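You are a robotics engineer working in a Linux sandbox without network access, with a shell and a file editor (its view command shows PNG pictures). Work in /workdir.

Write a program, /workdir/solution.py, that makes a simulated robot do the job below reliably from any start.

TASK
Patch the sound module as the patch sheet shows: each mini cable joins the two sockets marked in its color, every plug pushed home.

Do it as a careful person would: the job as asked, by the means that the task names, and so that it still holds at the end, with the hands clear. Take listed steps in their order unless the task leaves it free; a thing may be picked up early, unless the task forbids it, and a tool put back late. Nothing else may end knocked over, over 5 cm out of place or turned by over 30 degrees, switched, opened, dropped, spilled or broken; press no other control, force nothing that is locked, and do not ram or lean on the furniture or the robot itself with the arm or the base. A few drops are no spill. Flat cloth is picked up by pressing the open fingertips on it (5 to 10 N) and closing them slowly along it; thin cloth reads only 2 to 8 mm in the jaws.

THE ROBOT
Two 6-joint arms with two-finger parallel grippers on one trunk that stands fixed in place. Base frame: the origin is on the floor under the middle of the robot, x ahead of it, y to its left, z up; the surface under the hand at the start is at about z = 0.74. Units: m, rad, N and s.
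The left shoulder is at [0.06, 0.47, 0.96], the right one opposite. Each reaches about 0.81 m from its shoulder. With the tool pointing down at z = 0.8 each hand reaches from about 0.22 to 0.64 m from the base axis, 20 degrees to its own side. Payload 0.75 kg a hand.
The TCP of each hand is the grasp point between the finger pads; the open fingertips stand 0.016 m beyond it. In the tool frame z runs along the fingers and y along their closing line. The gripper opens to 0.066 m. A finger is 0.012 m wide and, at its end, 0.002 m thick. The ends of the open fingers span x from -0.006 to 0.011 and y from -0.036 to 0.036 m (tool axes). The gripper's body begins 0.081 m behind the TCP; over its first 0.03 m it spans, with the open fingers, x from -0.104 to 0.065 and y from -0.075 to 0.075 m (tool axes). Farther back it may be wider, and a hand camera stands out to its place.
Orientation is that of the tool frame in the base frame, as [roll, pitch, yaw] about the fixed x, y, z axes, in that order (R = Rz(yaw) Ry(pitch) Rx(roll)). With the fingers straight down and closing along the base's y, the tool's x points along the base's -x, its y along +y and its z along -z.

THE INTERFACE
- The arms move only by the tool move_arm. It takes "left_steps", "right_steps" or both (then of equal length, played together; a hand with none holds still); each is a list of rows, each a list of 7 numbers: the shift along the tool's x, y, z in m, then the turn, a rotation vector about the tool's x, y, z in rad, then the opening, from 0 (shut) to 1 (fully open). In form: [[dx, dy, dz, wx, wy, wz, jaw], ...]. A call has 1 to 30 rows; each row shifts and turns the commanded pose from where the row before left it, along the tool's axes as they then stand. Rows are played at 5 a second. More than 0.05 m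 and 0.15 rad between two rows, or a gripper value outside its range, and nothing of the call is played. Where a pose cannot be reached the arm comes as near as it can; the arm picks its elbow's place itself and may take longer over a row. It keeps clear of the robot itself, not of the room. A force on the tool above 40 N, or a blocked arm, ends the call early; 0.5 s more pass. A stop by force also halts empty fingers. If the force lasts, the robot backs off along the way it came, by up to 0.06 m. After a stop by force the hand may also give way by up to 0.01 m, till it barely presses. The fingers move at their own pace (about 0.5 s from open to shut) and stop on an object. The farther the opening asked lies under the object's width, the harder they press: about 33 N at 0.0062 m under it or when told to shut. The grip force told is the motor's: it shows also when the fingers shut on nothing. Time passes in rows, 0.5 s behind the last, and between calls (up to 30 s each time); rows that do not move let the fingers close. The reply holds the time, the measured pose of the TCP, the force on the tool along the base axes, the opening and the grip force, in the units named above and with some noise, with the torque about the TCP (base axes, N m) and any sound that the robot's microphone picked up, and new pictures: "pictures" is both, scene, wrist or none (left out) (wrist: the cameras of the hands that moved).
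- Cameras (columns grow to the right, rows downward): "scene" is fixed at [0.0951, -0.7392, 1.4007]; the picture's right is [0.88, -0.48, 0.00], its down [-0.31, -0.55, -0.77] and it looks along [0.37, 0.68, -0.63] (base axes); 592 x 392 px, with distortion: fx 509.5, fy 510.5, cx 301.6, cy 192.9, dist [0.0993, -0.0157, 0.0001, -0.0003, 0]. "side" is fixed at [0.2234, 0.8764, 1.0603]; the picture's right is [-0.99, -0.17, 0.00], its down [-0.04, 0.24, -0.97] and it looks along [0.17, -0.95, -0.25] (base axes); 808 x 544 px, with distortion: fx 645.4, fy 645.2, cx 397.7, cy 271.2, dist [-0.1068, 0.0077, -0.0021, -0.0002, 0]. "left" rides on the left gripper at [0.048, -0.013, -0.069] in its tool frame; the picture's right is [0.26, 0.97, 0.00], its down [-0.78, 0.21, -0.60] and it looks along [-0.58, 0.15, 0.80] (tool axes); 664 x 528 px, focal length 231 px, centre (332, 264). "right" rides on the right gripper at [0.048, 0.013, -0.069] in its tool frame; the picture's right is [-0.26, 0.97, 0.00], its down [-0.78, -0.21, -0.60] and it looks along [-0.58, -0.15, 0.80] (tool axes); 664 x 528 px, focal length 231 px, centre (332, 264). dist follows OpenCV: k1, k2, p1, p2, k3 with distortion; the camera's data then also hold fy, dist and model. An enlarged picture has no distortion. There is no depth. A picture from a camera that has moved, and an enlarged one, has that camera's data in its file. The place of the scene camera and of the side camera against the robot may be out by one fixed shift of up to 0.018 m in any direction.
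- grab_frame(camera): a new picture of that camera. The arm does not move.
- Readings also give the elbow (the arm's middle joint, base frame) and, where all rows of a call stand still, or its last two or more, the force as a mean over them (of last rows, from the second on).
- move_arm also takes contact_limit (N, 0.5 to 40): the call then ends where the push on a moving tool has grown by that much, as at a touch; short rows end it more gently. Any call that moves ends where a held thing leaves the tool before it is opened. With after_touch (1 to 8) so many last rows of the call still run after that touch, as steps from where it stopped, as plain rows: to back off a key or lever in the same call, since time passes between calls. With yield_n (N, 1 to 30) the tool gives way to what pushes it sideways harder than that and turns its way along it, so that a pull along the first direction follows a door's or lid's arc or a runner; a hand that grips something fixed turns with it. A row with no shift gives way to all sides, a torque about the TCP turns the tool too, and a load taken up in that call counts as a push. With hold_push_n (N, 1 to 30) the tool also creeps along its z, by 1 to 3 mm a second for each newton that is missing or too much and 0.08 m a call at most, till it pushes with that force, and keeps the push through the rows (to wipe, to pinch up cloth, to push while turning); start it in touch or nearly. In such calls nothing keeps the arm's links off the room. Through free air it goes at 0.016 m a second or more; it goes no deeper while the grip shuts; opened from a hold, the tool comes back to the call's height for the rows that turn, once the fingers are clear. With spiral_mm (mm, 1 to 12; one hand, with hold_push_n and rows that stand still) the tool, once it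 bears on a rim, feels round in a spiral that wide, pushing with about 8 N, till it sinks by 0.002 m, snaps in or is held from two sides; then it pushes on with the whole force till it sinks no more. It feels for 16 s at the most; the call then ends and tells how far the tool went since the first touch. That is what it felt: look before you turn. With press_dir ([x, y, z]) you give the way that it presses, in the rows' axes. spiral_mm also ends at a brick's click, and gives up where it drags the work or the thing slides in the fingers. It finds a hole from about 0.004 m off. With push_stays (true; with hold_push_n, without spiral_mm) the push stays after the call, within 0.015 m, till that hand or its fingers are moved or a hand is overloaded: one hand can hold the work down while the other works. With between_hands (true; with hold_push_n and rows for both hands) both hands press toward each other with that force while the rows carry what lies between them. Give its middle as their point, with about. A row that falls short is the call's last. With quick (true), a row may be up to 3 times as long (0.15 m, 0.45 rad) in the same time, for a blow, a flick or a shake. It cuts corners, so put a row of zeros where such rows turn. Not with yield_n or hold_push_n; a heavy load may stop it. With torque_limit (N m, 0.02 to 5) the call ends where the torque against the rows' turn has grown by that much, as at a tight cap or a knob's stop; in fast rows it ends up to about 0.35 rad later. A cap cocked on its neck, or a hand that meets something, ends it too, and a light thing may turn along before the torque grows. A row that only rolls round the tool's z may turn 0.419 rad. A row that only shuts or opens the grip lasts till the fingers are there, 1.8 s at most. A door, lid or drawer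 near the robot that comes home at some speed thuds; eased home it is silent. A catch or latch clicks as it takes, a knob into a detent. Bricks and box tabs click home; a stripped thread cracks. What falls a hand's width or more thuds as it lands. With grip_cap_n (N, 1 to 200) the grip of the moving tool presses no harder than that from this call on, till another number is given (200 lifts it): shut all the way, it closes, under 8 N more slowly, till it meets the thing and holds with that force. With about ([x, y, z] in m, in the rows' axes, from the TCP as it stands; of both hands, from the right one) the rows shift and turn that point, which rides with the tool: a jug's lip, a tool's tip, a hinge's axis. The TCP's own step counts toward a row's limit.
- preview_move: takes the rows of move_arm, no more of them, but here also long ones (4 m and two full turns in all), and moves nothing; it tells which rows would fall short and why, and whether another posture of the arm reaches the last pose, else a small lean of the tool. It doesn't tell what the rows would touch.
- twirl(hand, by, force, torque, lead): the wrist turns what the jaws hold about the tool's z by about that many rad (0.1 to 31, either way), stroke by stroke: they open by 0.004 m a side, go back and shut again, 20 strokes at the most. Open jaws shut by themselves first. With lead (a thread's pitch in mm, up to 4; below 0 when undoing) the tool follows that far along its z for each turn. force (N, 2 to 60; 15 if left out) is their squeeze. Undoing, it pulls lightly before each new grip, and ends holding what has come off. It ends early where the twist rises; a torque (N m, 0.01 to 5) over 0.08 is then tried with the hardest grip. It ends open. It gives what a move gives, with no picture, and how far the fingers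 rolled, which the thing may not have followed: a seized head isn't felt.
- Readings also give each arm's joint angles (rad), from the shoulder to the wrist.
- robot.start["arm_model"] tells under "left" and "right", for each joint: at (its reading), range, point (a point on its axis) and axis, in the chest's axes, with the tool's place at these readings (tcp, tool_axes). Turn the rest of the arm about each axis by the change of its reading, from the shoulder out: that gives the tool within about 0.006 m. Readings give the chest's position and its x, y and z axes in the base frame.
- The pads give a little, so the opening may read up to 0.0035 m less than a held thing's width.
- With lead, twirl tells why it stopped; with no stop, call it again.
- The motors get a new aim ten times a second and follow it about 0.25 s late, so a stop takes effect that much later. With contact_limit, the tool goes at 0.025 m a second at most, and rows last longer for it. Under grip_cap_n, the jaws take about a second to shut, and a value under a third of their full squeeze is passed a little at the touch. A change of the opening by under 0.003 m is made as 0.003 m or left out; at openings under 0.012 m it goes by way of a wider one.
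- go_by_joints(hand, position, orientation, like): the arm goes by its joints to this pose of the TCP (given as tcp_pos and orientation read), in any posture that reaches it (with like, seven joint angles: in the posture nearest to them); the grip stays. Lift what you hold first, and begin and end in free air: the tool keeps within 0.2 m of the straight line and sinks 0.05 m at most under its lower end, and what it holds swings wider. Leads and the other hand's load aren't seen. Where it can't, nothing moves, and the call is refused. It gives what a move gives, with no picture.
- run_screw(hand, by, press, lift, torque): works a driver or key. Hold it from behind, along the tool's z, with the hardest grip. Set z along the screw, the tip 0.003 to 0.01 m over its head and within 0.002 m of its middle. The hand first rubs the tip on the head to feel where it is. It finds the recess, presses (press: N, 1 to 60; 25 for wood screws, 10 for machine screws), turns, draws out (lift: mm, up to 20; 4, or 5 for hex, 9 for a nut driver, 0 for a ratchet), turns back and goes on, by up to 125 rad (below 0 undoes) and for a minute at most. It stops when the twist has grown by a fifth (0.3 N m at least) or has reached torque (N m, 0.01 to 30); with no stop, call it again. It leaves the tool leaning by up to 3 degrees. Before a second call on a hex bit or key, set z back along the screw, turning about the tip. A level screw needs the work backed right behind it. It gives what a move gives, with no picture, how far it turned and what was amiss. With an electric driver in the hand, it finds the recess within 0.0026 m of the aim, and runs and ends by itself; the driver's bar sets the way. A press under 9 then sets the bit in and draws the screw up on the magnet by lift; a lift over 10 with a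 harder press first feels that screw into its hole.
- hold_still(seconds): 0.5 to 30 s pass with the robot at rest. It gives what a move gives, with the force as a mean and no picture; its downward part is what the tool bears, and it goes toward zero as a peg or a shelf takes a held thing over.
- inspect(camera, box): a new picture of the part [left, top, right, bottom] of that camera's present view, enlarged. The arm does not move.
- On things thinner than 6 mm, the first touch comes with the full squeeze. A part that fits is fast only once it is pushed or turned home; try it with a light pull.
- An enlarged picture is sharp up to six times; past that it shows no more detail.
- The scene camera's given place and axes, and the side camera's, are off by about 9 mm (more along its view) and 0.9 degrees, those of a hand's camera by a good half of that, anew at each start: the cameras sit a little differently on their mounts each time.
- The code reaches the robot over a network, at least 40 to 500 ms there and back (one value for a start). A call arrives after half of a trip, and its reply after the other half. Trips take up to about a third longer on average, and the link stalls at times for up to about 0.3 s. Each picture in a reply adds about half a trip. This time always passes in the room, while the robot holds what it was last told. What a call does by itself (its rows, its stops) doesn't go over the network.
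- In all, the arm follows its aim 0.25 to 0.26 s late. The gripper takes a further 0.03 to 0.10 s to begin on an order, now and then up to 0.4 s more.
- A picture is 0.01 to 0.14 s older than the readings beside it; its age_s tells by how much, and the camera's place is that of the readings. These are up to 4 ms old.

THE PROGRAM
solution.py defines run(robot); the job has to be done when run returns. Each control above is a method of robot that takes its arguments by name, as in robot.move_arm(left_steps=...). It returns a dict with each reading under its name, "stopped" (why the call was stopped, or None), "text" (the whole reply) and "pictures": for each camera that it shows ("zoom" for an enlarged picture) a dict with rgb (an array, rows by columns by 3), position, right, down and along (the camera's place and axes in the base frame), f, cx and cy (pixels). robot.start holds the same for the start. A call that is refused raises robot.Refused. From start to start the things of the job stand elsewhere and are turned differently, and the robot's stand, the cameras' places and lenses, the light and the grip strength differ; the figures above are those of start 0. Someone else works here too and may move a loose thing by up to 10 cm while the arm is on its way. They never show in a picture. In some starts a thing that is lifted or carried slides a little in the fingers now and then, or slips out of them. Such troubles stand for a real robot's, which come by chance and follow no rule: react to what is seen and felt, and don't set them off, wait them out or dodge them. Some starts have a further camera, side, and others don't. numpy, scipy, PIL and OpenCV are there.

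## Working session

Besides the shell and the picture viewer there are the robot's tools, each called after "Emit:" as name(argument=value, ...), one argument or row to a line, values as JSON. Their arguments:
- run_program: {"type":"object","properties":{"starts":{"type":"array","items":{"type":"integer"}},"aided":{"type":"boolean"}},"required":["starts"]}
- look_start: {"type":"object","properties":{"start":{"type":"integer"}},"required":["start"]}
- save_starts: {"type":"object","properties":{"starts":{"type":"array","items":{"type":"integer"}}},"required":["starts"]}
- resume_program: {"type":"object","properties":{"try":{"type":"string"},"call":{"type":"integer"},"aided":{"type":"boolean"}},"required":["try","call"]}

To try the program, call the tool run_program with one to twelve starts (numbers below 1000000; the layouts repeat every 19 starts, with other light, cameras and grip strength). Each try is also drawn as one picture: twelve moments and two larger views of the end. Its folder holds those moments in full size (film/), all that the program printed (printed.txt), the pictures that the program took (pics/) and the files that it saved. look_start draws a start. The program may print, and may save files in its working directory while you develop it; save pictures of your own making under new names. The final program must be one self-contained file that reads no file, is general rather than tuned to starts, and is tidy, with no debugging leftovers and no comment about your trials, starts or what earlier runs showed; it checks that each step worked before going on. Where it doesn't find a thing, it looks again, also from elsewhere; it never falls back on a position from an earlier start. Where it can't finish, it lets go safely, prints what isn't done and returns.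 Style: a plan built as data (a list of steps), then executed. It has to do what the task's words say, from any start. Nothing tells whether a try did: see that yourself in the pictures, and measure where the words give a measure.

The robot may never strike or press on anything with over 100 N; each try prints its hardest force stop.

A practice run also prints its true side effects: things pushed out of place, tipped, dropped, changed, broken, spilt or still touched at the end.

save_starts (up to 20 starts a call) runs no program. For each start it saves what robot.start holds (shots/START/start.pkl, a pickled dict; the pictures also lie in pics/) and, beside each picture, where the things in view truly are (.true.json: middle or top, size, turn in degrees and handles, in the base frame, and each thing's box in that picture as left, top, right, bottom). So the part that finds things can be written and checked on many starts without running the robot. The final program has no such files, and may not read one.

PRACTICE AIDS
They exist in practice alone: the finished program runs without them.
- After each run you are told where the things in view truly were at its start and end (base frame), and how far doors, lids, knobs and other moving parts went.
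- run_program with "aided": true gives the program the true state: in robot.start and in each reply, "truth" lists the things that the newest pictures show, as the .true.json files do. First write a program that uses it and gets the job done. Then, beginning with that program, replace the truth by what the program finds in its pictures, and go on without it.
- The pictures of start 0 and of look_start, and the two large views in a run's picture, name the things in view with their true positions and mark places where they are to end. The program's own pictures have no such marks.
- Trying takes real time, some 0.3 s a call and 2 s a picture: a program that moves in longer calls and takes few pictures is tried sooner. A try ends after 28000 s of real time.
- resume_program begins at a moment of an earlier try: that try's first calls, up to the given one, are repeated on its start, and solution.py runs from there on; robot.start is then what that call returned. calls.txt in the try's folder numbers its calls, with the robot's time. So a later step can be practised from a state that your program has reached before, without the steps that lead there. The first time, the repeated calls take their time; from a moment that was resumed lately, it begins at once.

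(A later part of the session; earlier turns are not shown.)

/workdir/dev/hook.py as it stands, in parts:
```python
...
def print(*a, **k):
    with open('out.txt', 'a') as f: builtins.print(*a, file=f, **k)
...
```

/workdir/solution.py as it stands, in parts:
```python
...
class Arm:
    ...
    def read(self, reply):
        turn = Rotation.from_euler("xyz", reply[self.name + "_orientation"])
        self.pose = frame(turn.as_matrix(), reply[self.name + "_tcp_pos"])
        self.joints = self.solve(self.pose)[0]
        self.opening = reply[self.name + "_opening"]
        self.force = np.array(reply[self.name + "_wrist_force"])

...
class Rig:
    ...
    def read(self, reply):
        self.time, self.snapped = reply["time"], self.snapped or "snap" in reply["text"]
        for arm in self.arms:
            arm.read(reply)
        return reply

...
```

View /workdir/v/f0.png

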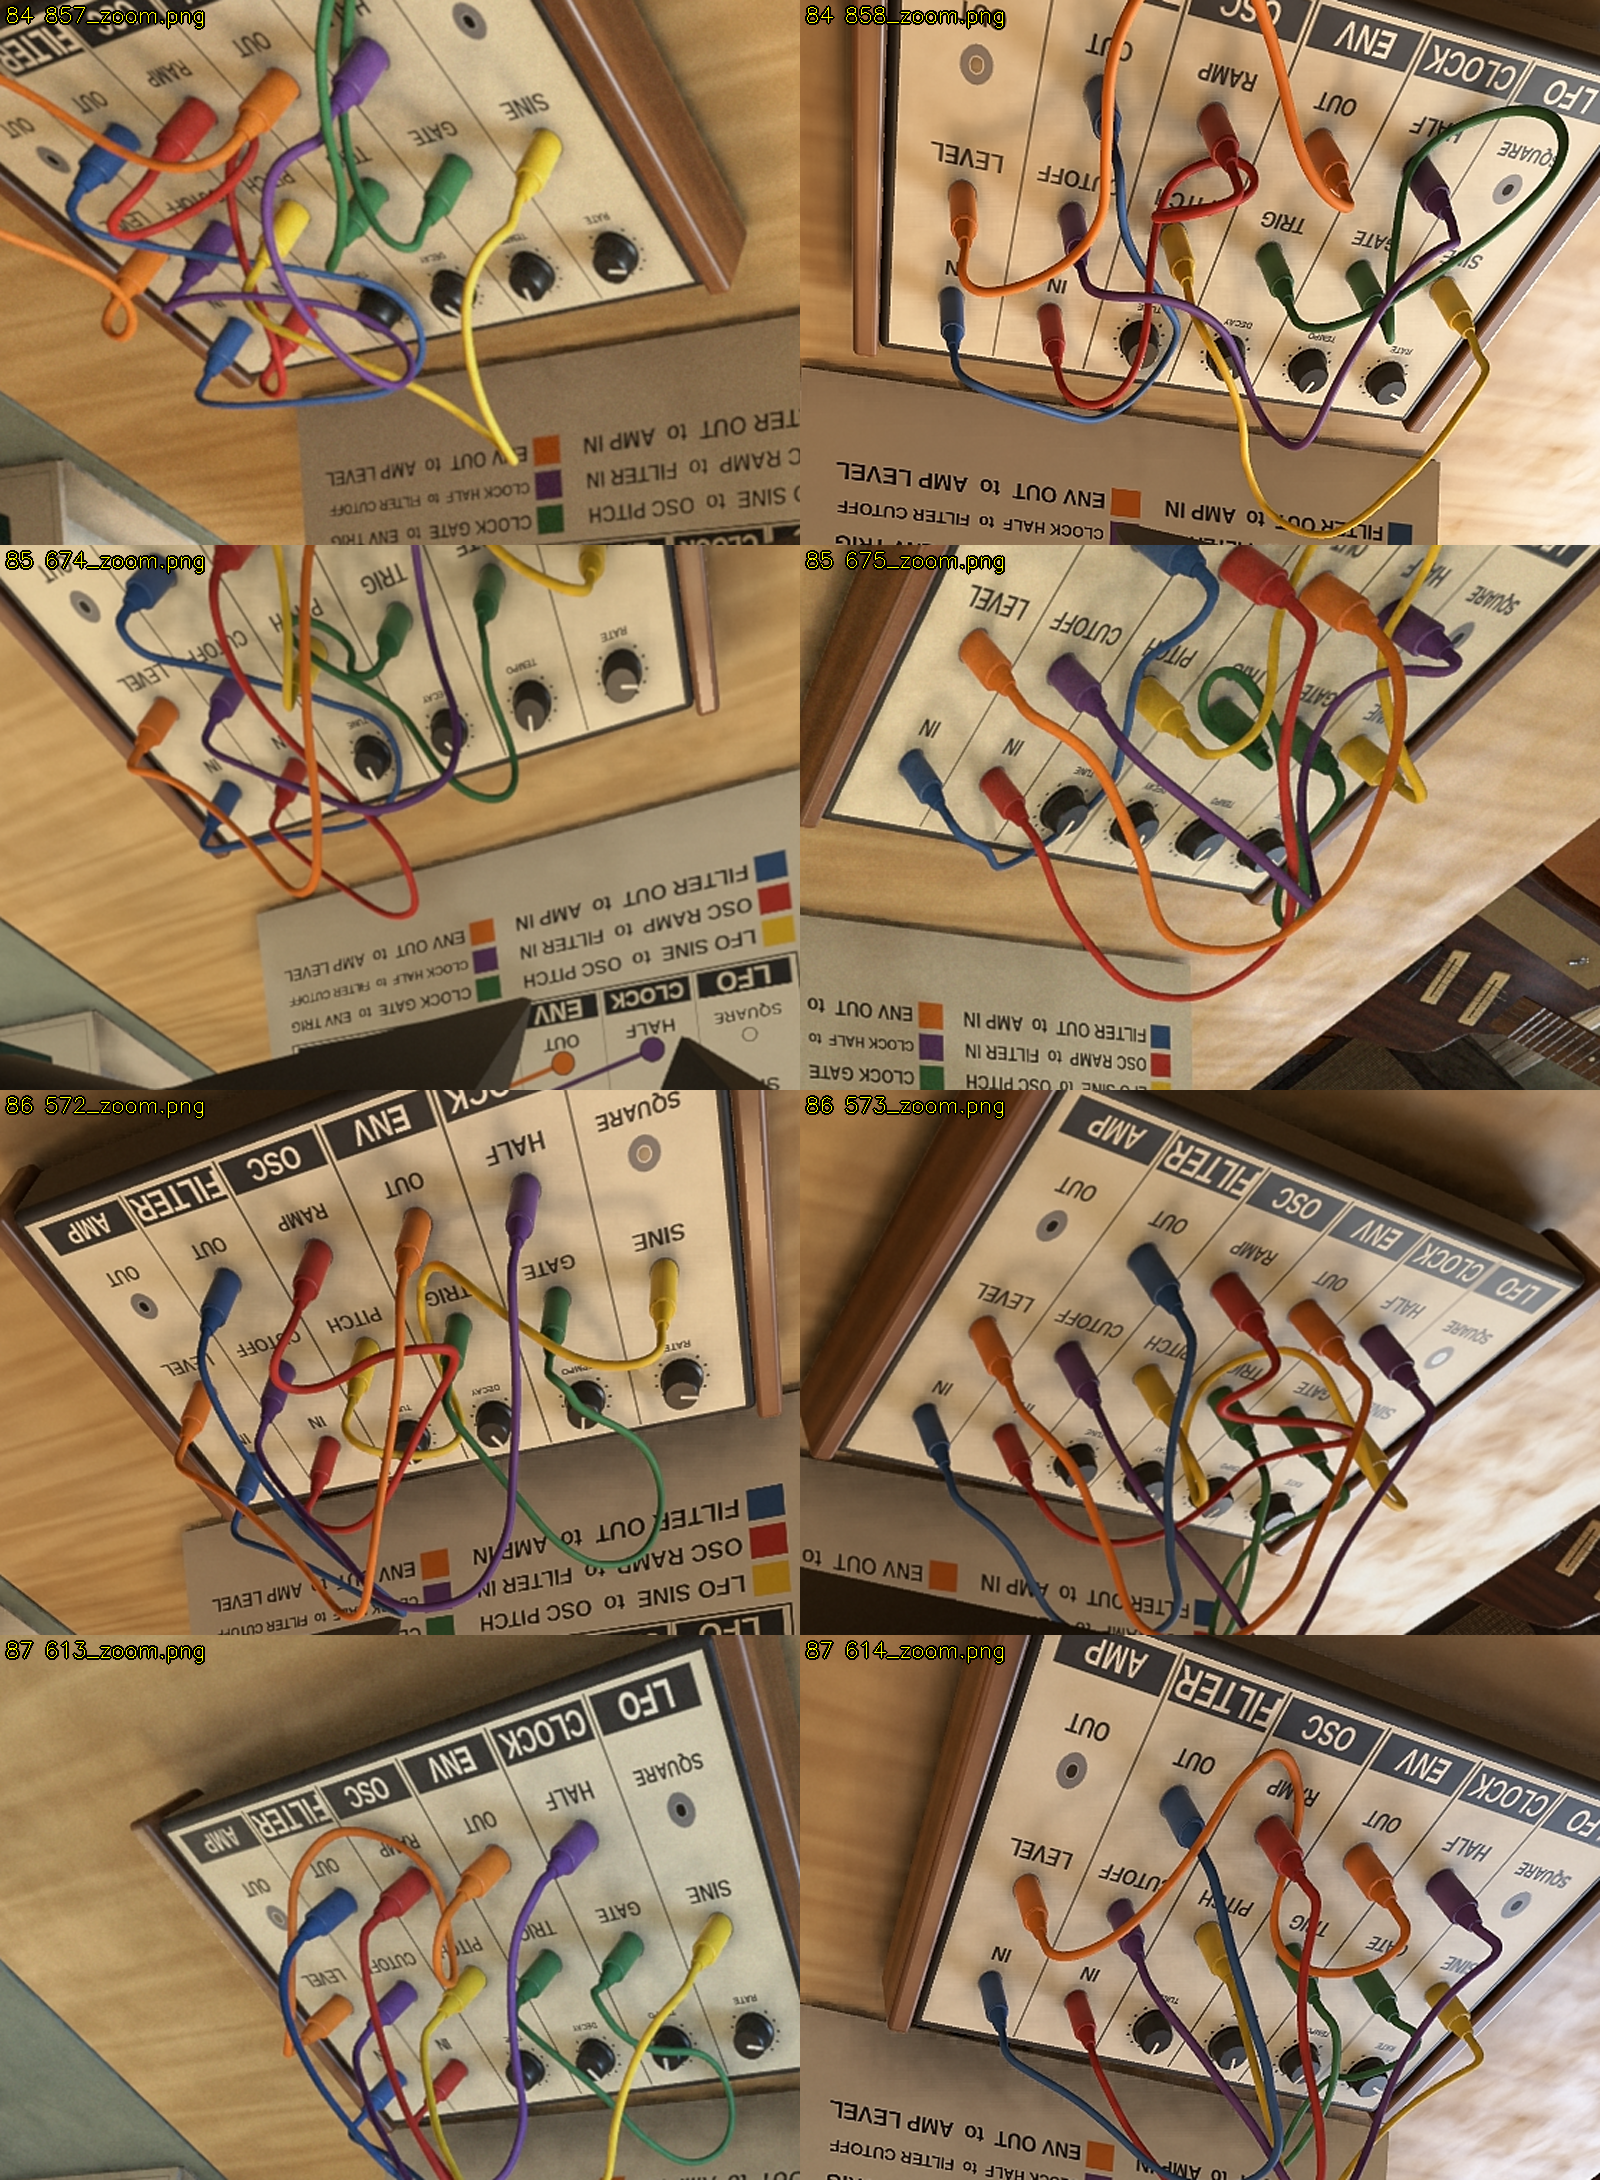

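View /workdir/v/f1.png

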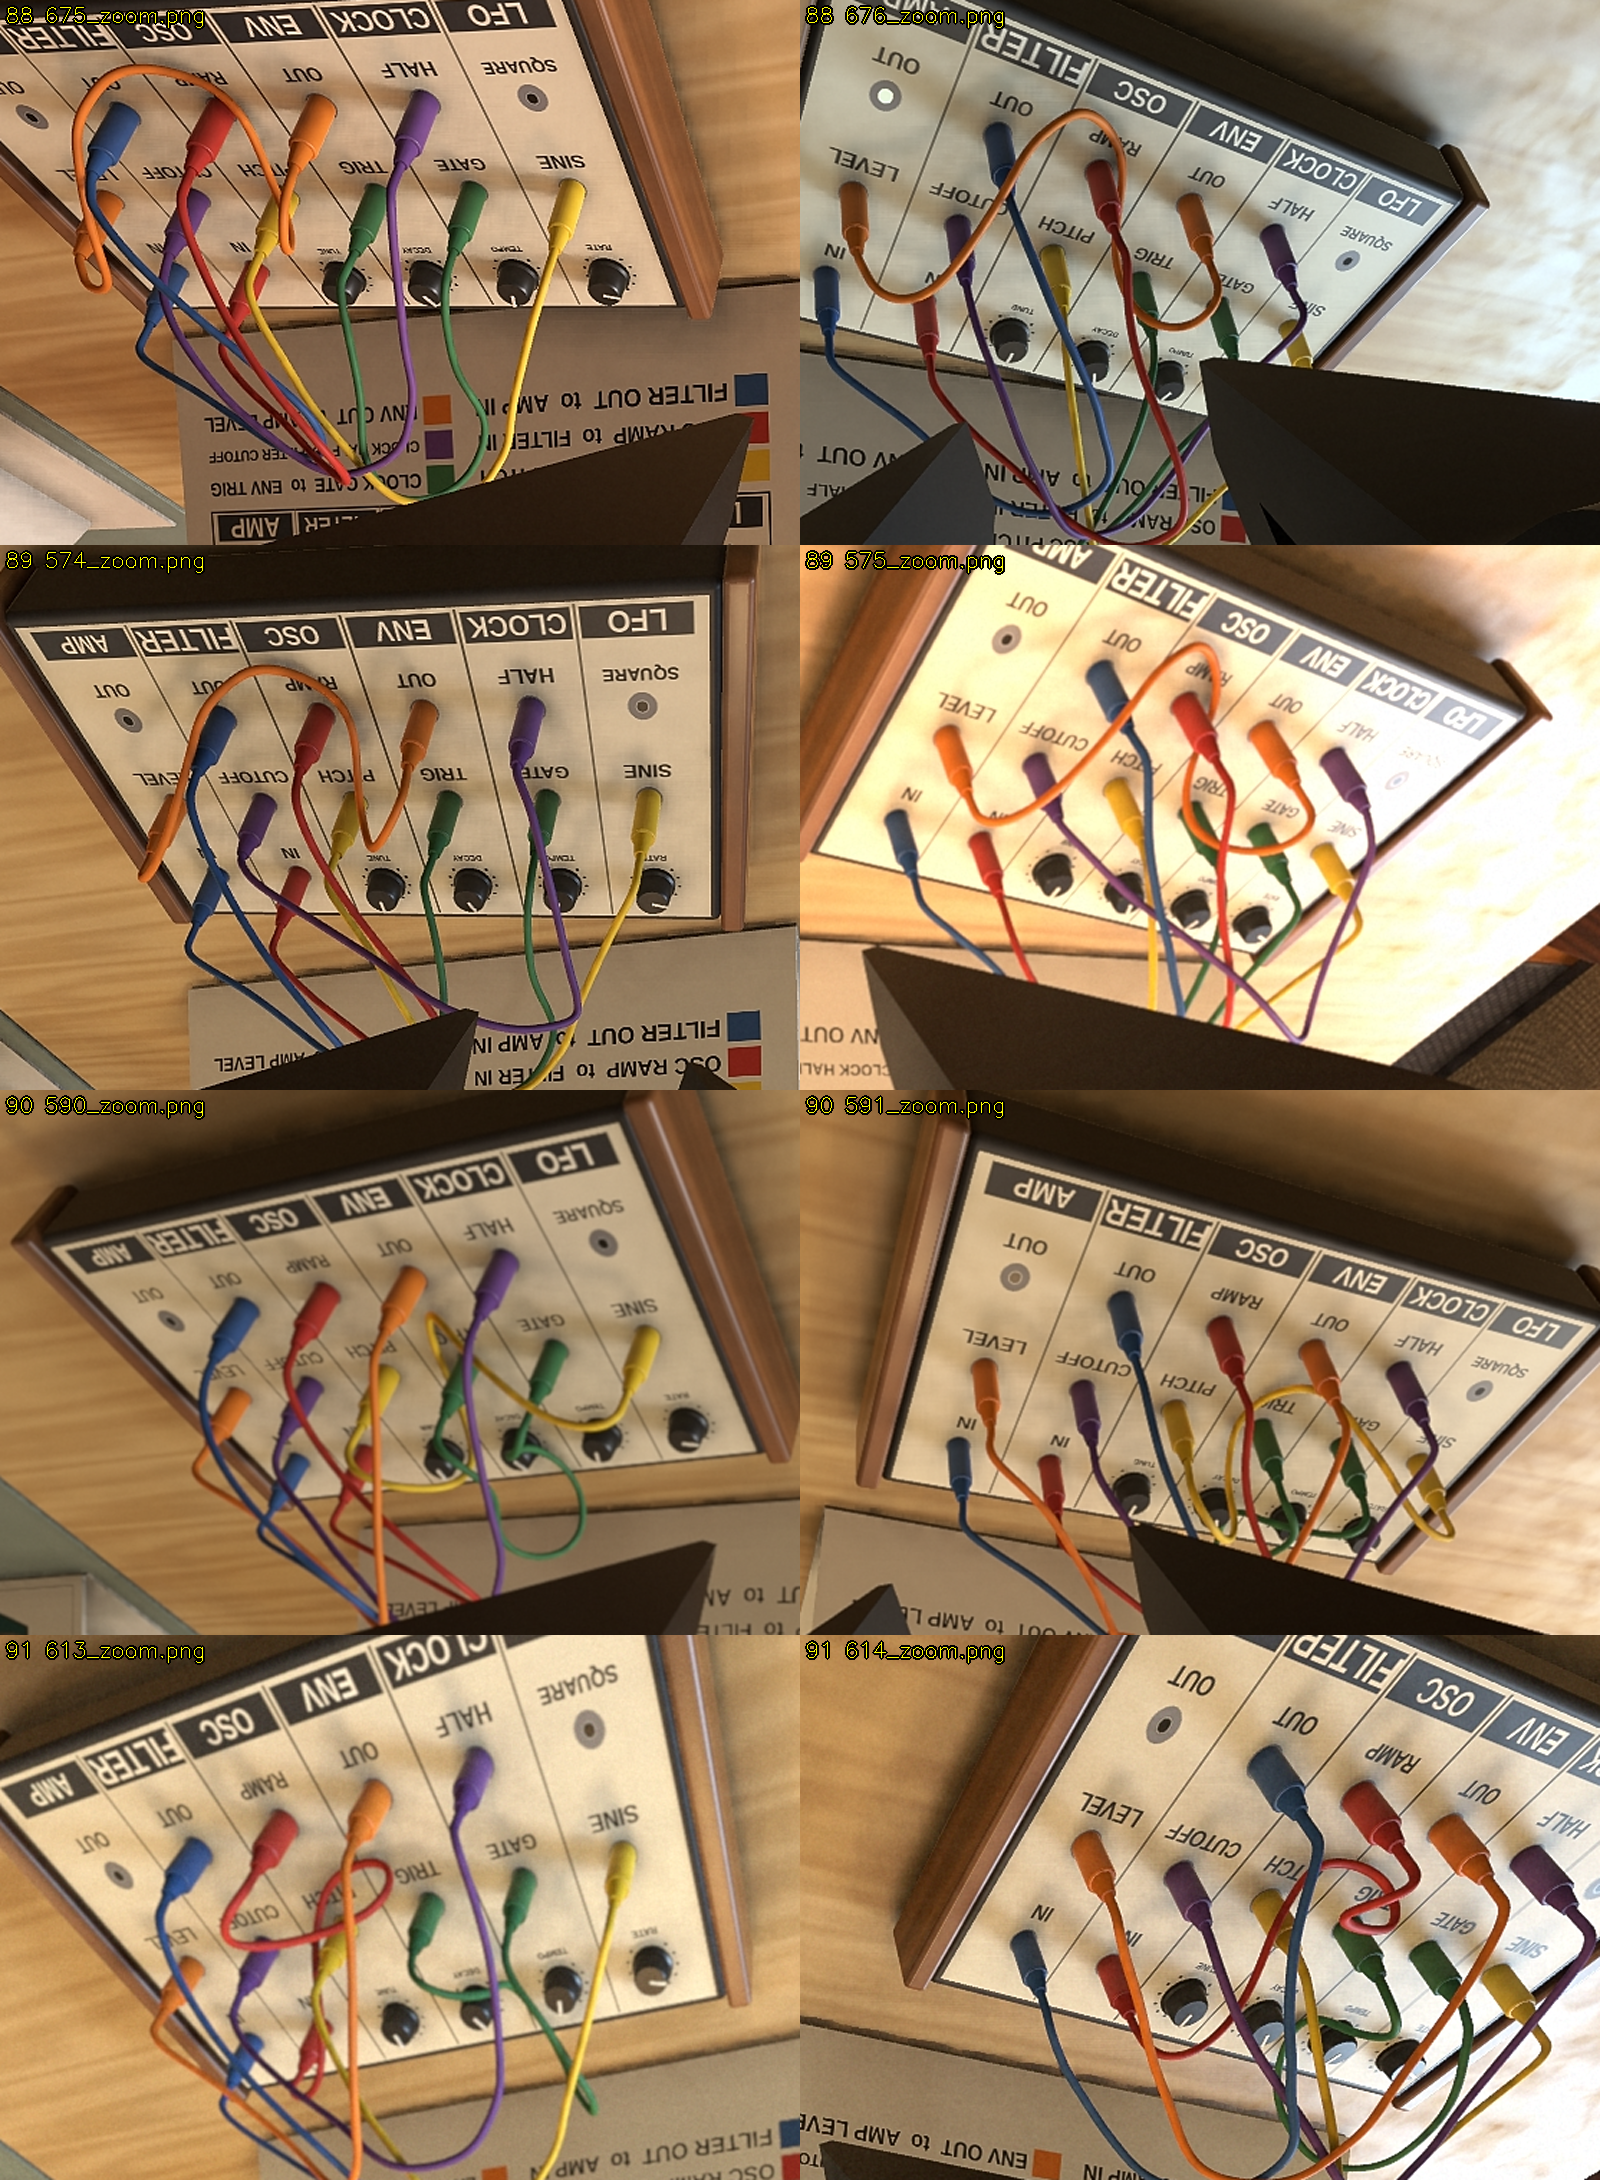

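View /workdir/v/f2.png

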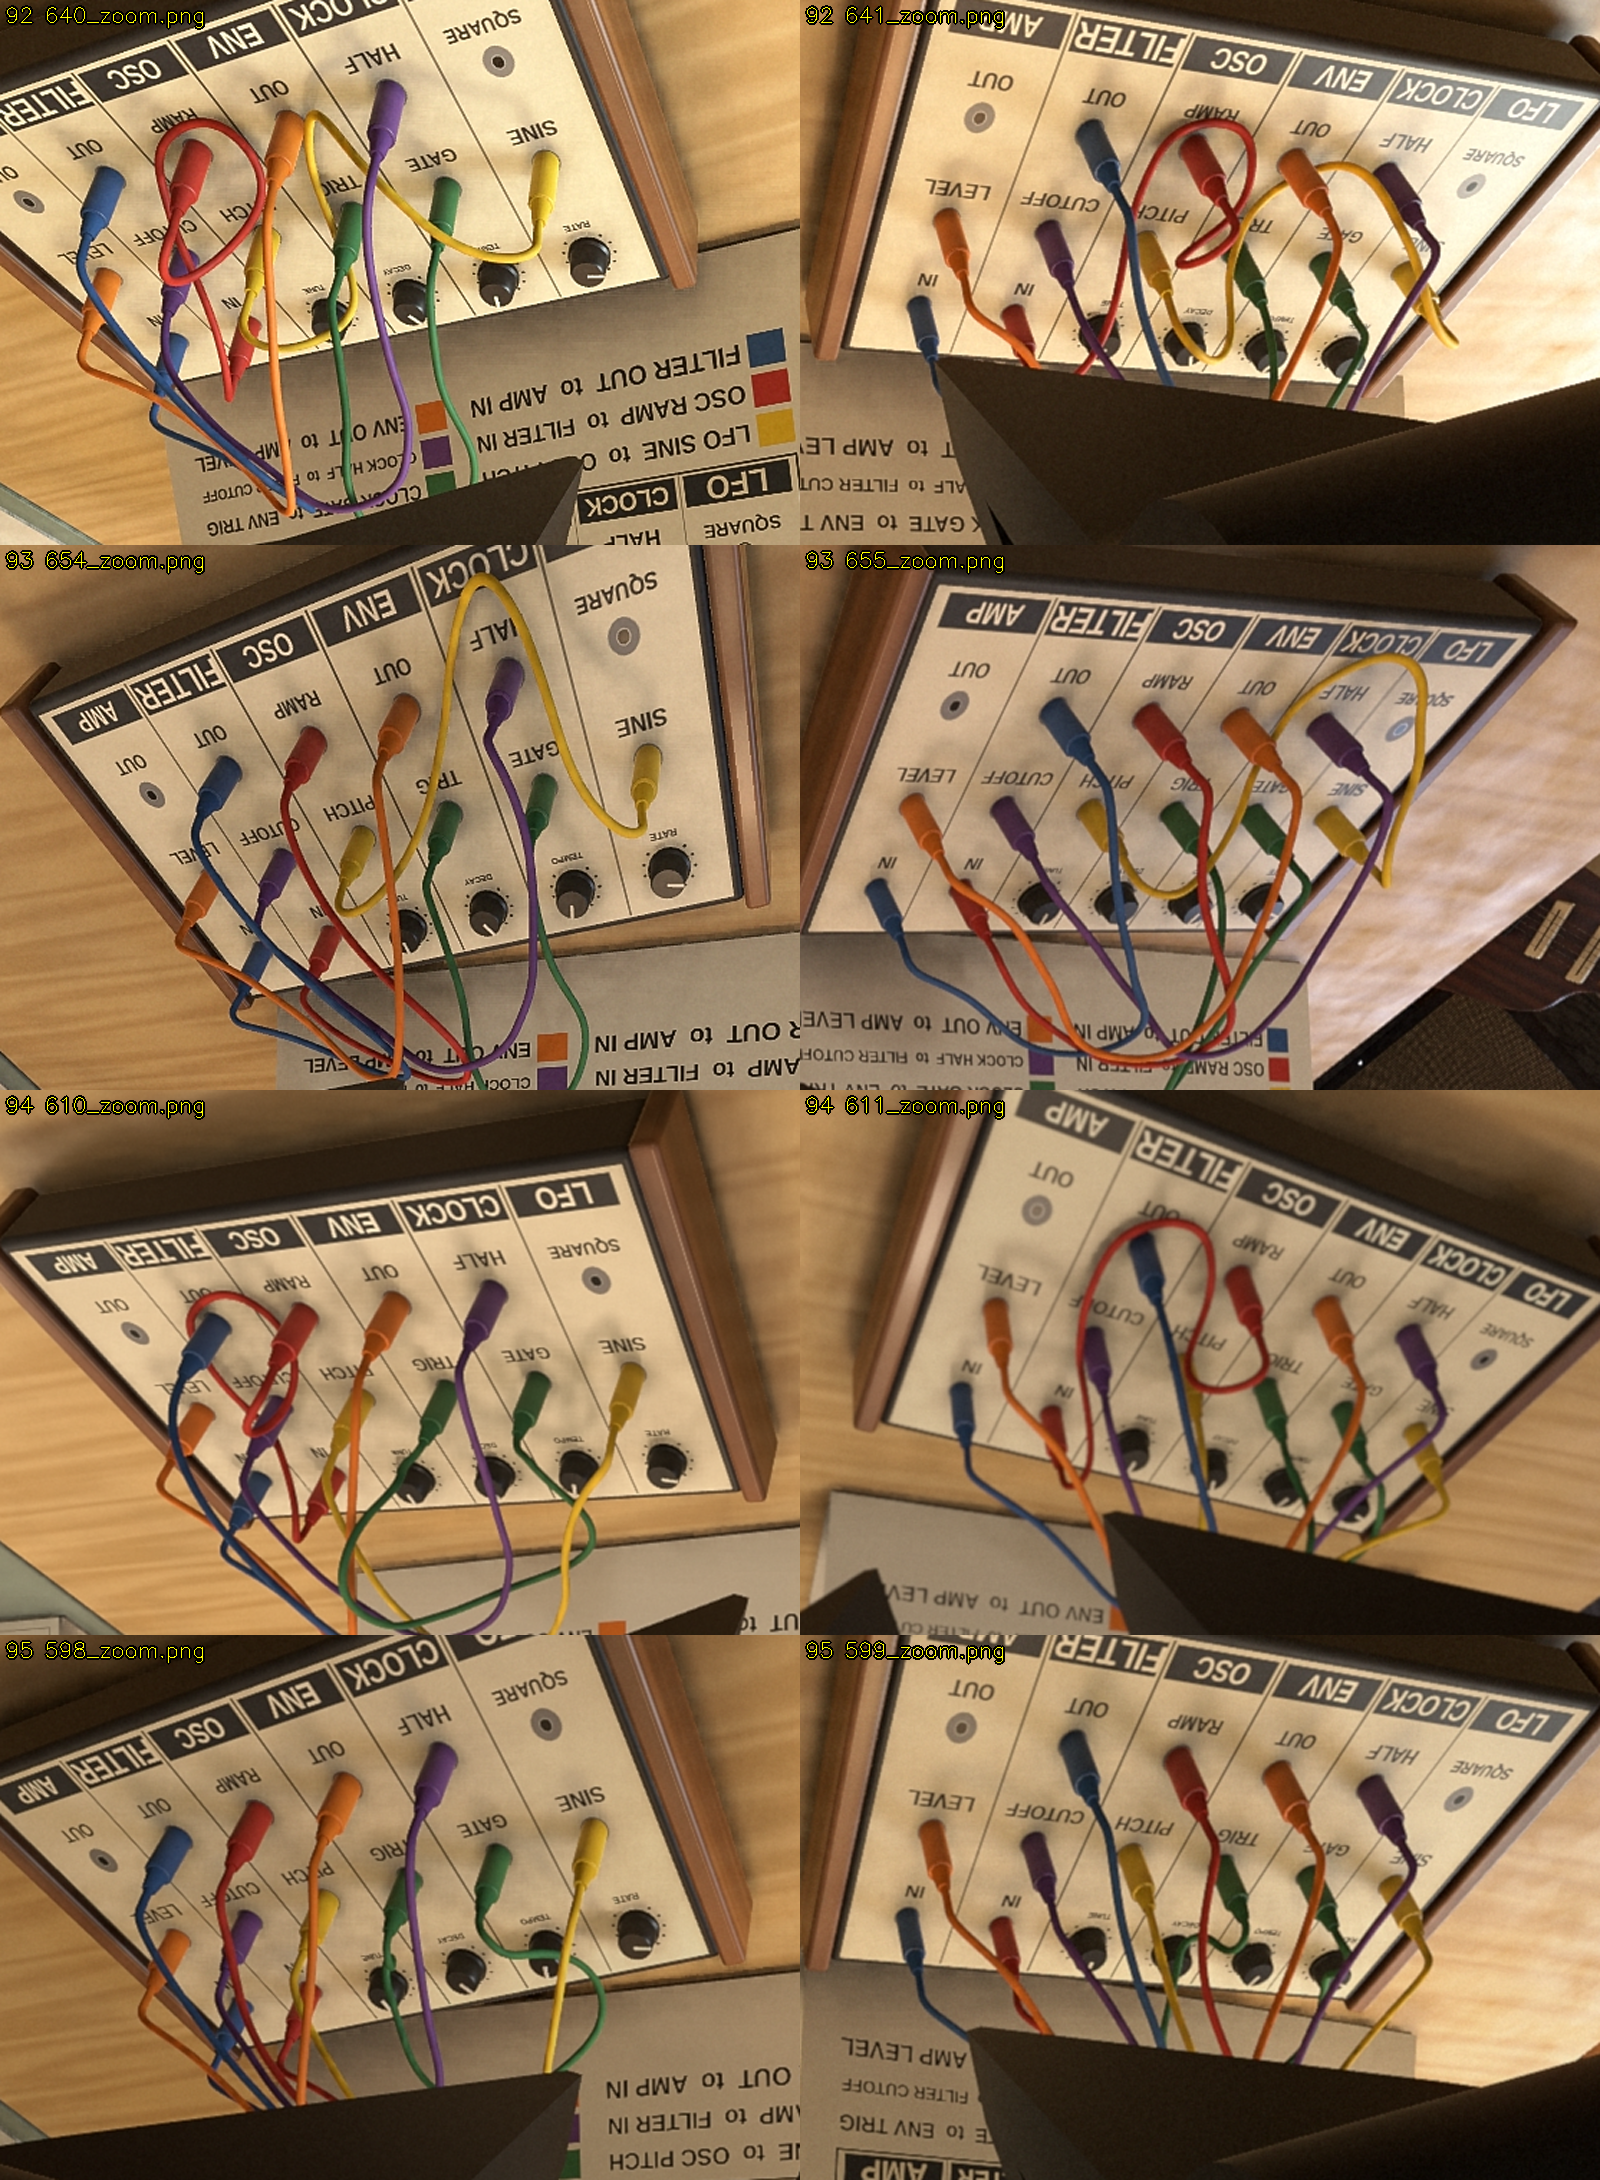

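```bash
cd /workdir && cmp solution.py solution_040.py && echo identical && python3 -c "import ast;ast.parse(open('solution.py').read());print('parses')" && grep -nE "open\(|pickle|truth|imwrite|\.save\(|np\.load" solution.py | head; sed -n 1,40p solution.py; ls -d runs/040* | head -20; ls runs/040_start84
```

```text
identical
parses
"""Patches the sound module as its patch sheet shows.

The hands' cameras find the module, read the sheet and find the cables. For each cable, one hand picks up a plug and
the other takes the end that hangs down; each pin is steered into its socket by sight and pushed till it is home.
The plan is a list of steps, built from what is known and built anew whenever a step has not had its effect.
"""
import collections
import contextlib
import functools
import itertools
import re

import cv2
import numpy as np
from scipy.spatial.transform import Rotation

HANDS = ("left", "right")
SIDE = {"left": 1, "right": -1}
X, Y, Z = np.eye(3)
DEG = np.pi / 180


class Trouble(Exception):
    """A step did not have its effect."""


class HeldUp(Trouble):
    """Something kept an arm from its goal."""


class OutOfReach(Trouble):
    """An arm has no posture for a goal, or no way to it."""


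# ------------------------------------------------------------------ geometry

def length(v):
    return np.linalg.norm(v, axis=-1)


runs/040_start84
runs/040_start85
runs/040_start86
runs/040_start87
runs/040_start88
runs/040_start89
runs/040_start90
runs/040_start91
runs/040_start92
runs/040_start93
runs/040_start94
runs/040_start95
calls.txt
film
film.png
pics
printed.txt
solution.py
```

View /workdir/runs/040_start84/film.png

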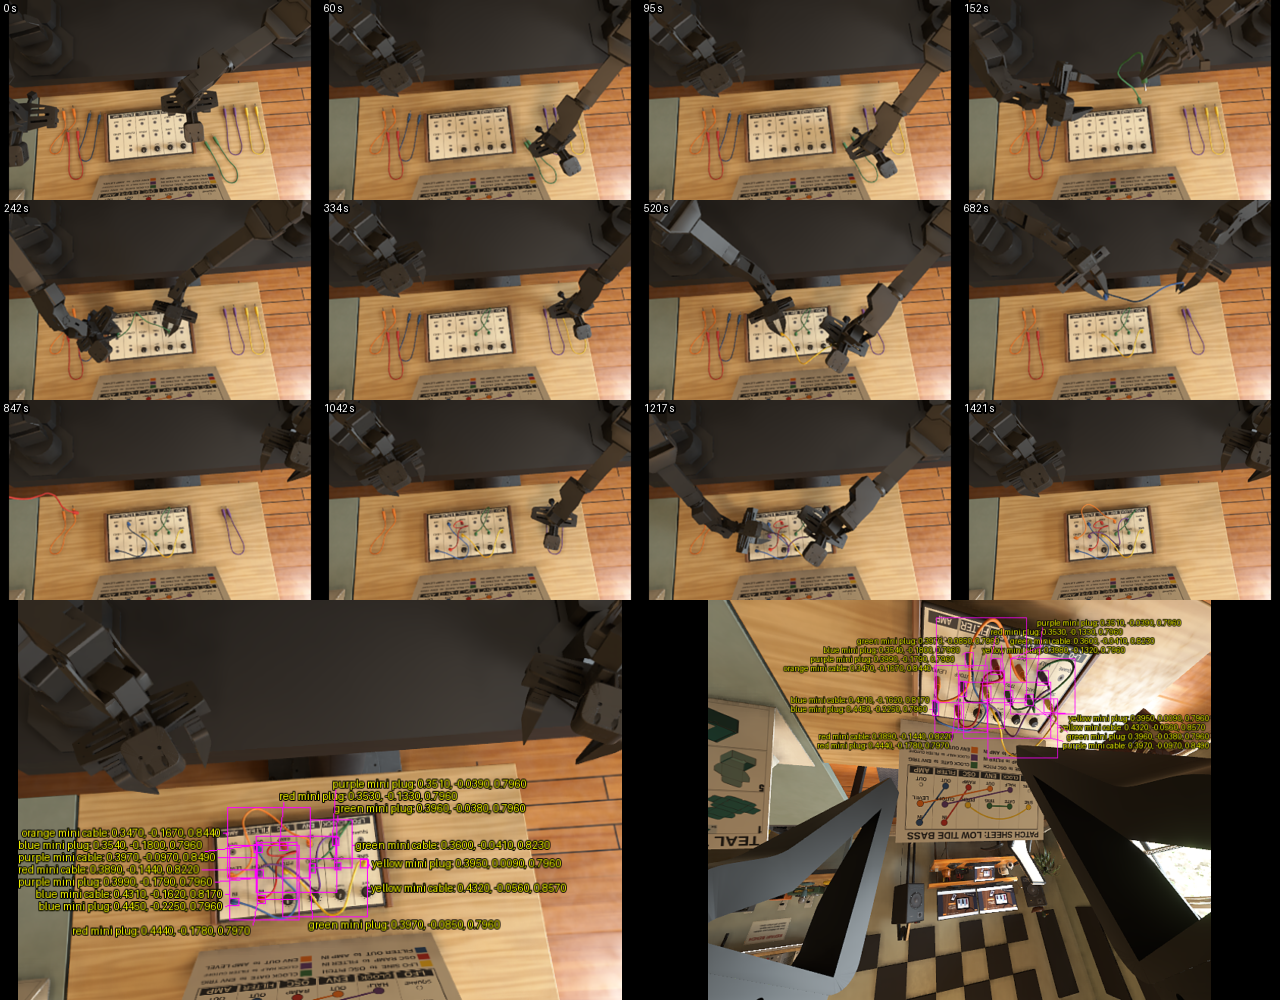

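View /workdir/runs/040_start88/film.png

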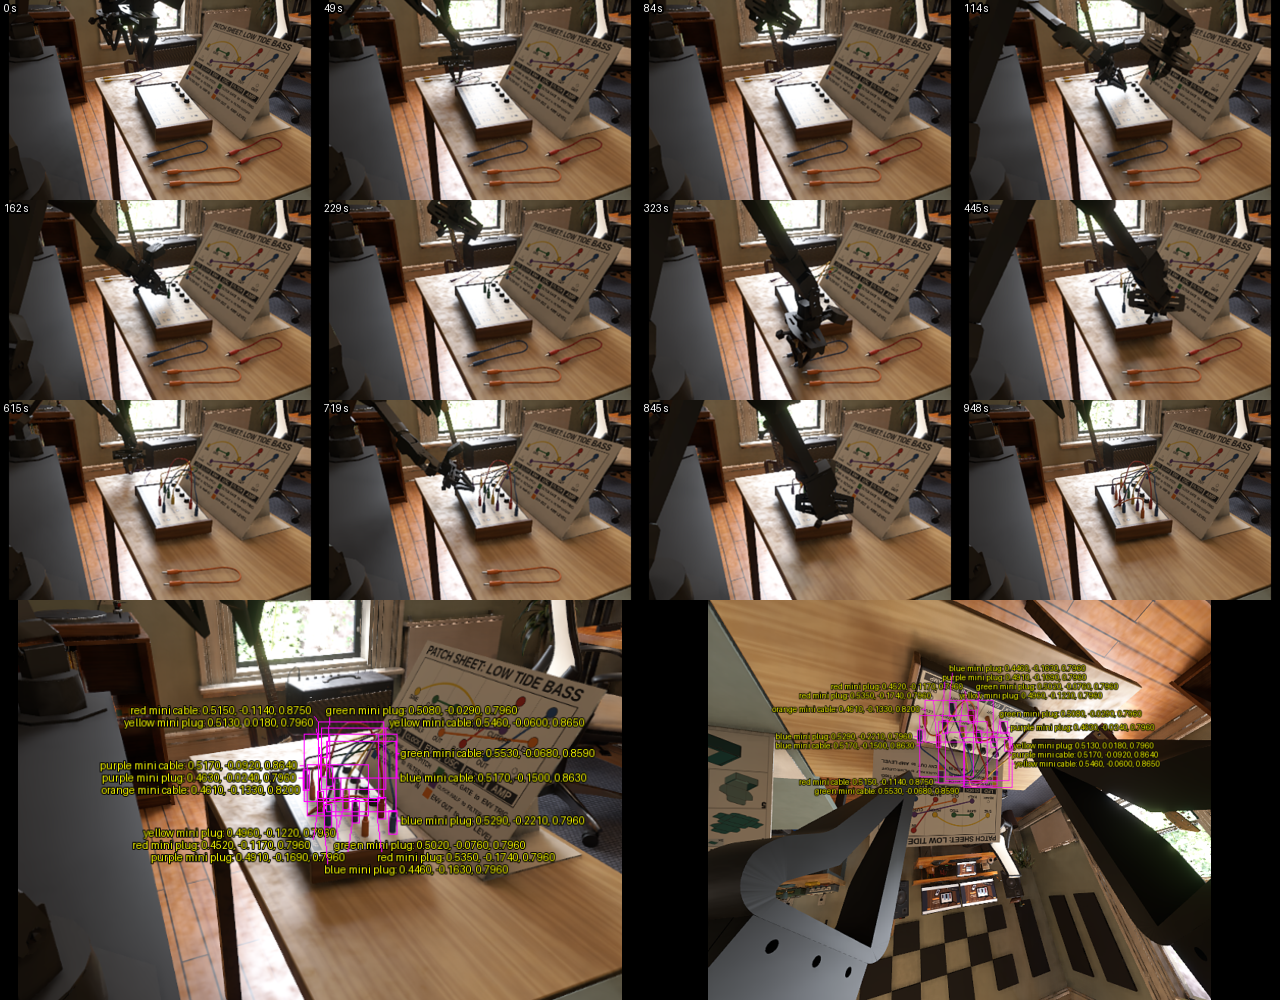

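```bash
cd /workdir && for s in 84 85 86 87 88 89 90 91 92 93 94 95; do echo "== $s"; cat runs/040_start$s/printed.txt; done
```

```text
== 84
yellow: the left hand pushes the yellow plug away
yellow: the left hand did not get the yellow plug alone
== 85
green: the right hand pushes the green plug away
green: the right hand pushes the green plug away
purple: the purple plug is not in its socket
== 86
== 87
== 88
yellow: the panel was lost from sight
orange: the orange plug is not where it was expected
orange: the module has moved
orange: the panel was lost from sight
orange: a move ended early (stopped in row 2 (right hand): the force on the tool passed its limit at 44 N (the readings are from after the stop); the commanded pose is now the measured one)
== 89
orange: a move ended early (stopped in row 10 (left hand): the arm was blocked; the commanded pose is now the measured one)
== 90
blue: the blue plug has shifted in the right hand
== 91
blue: the panel was not seen
== 92
== 93
purple: the right hand pushes the purple plug away
purple: the purple plug is not in its socket
== 94
green: the right hand pushes the green plug away
== 95
green: the right hand did not get the green plug alone
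```

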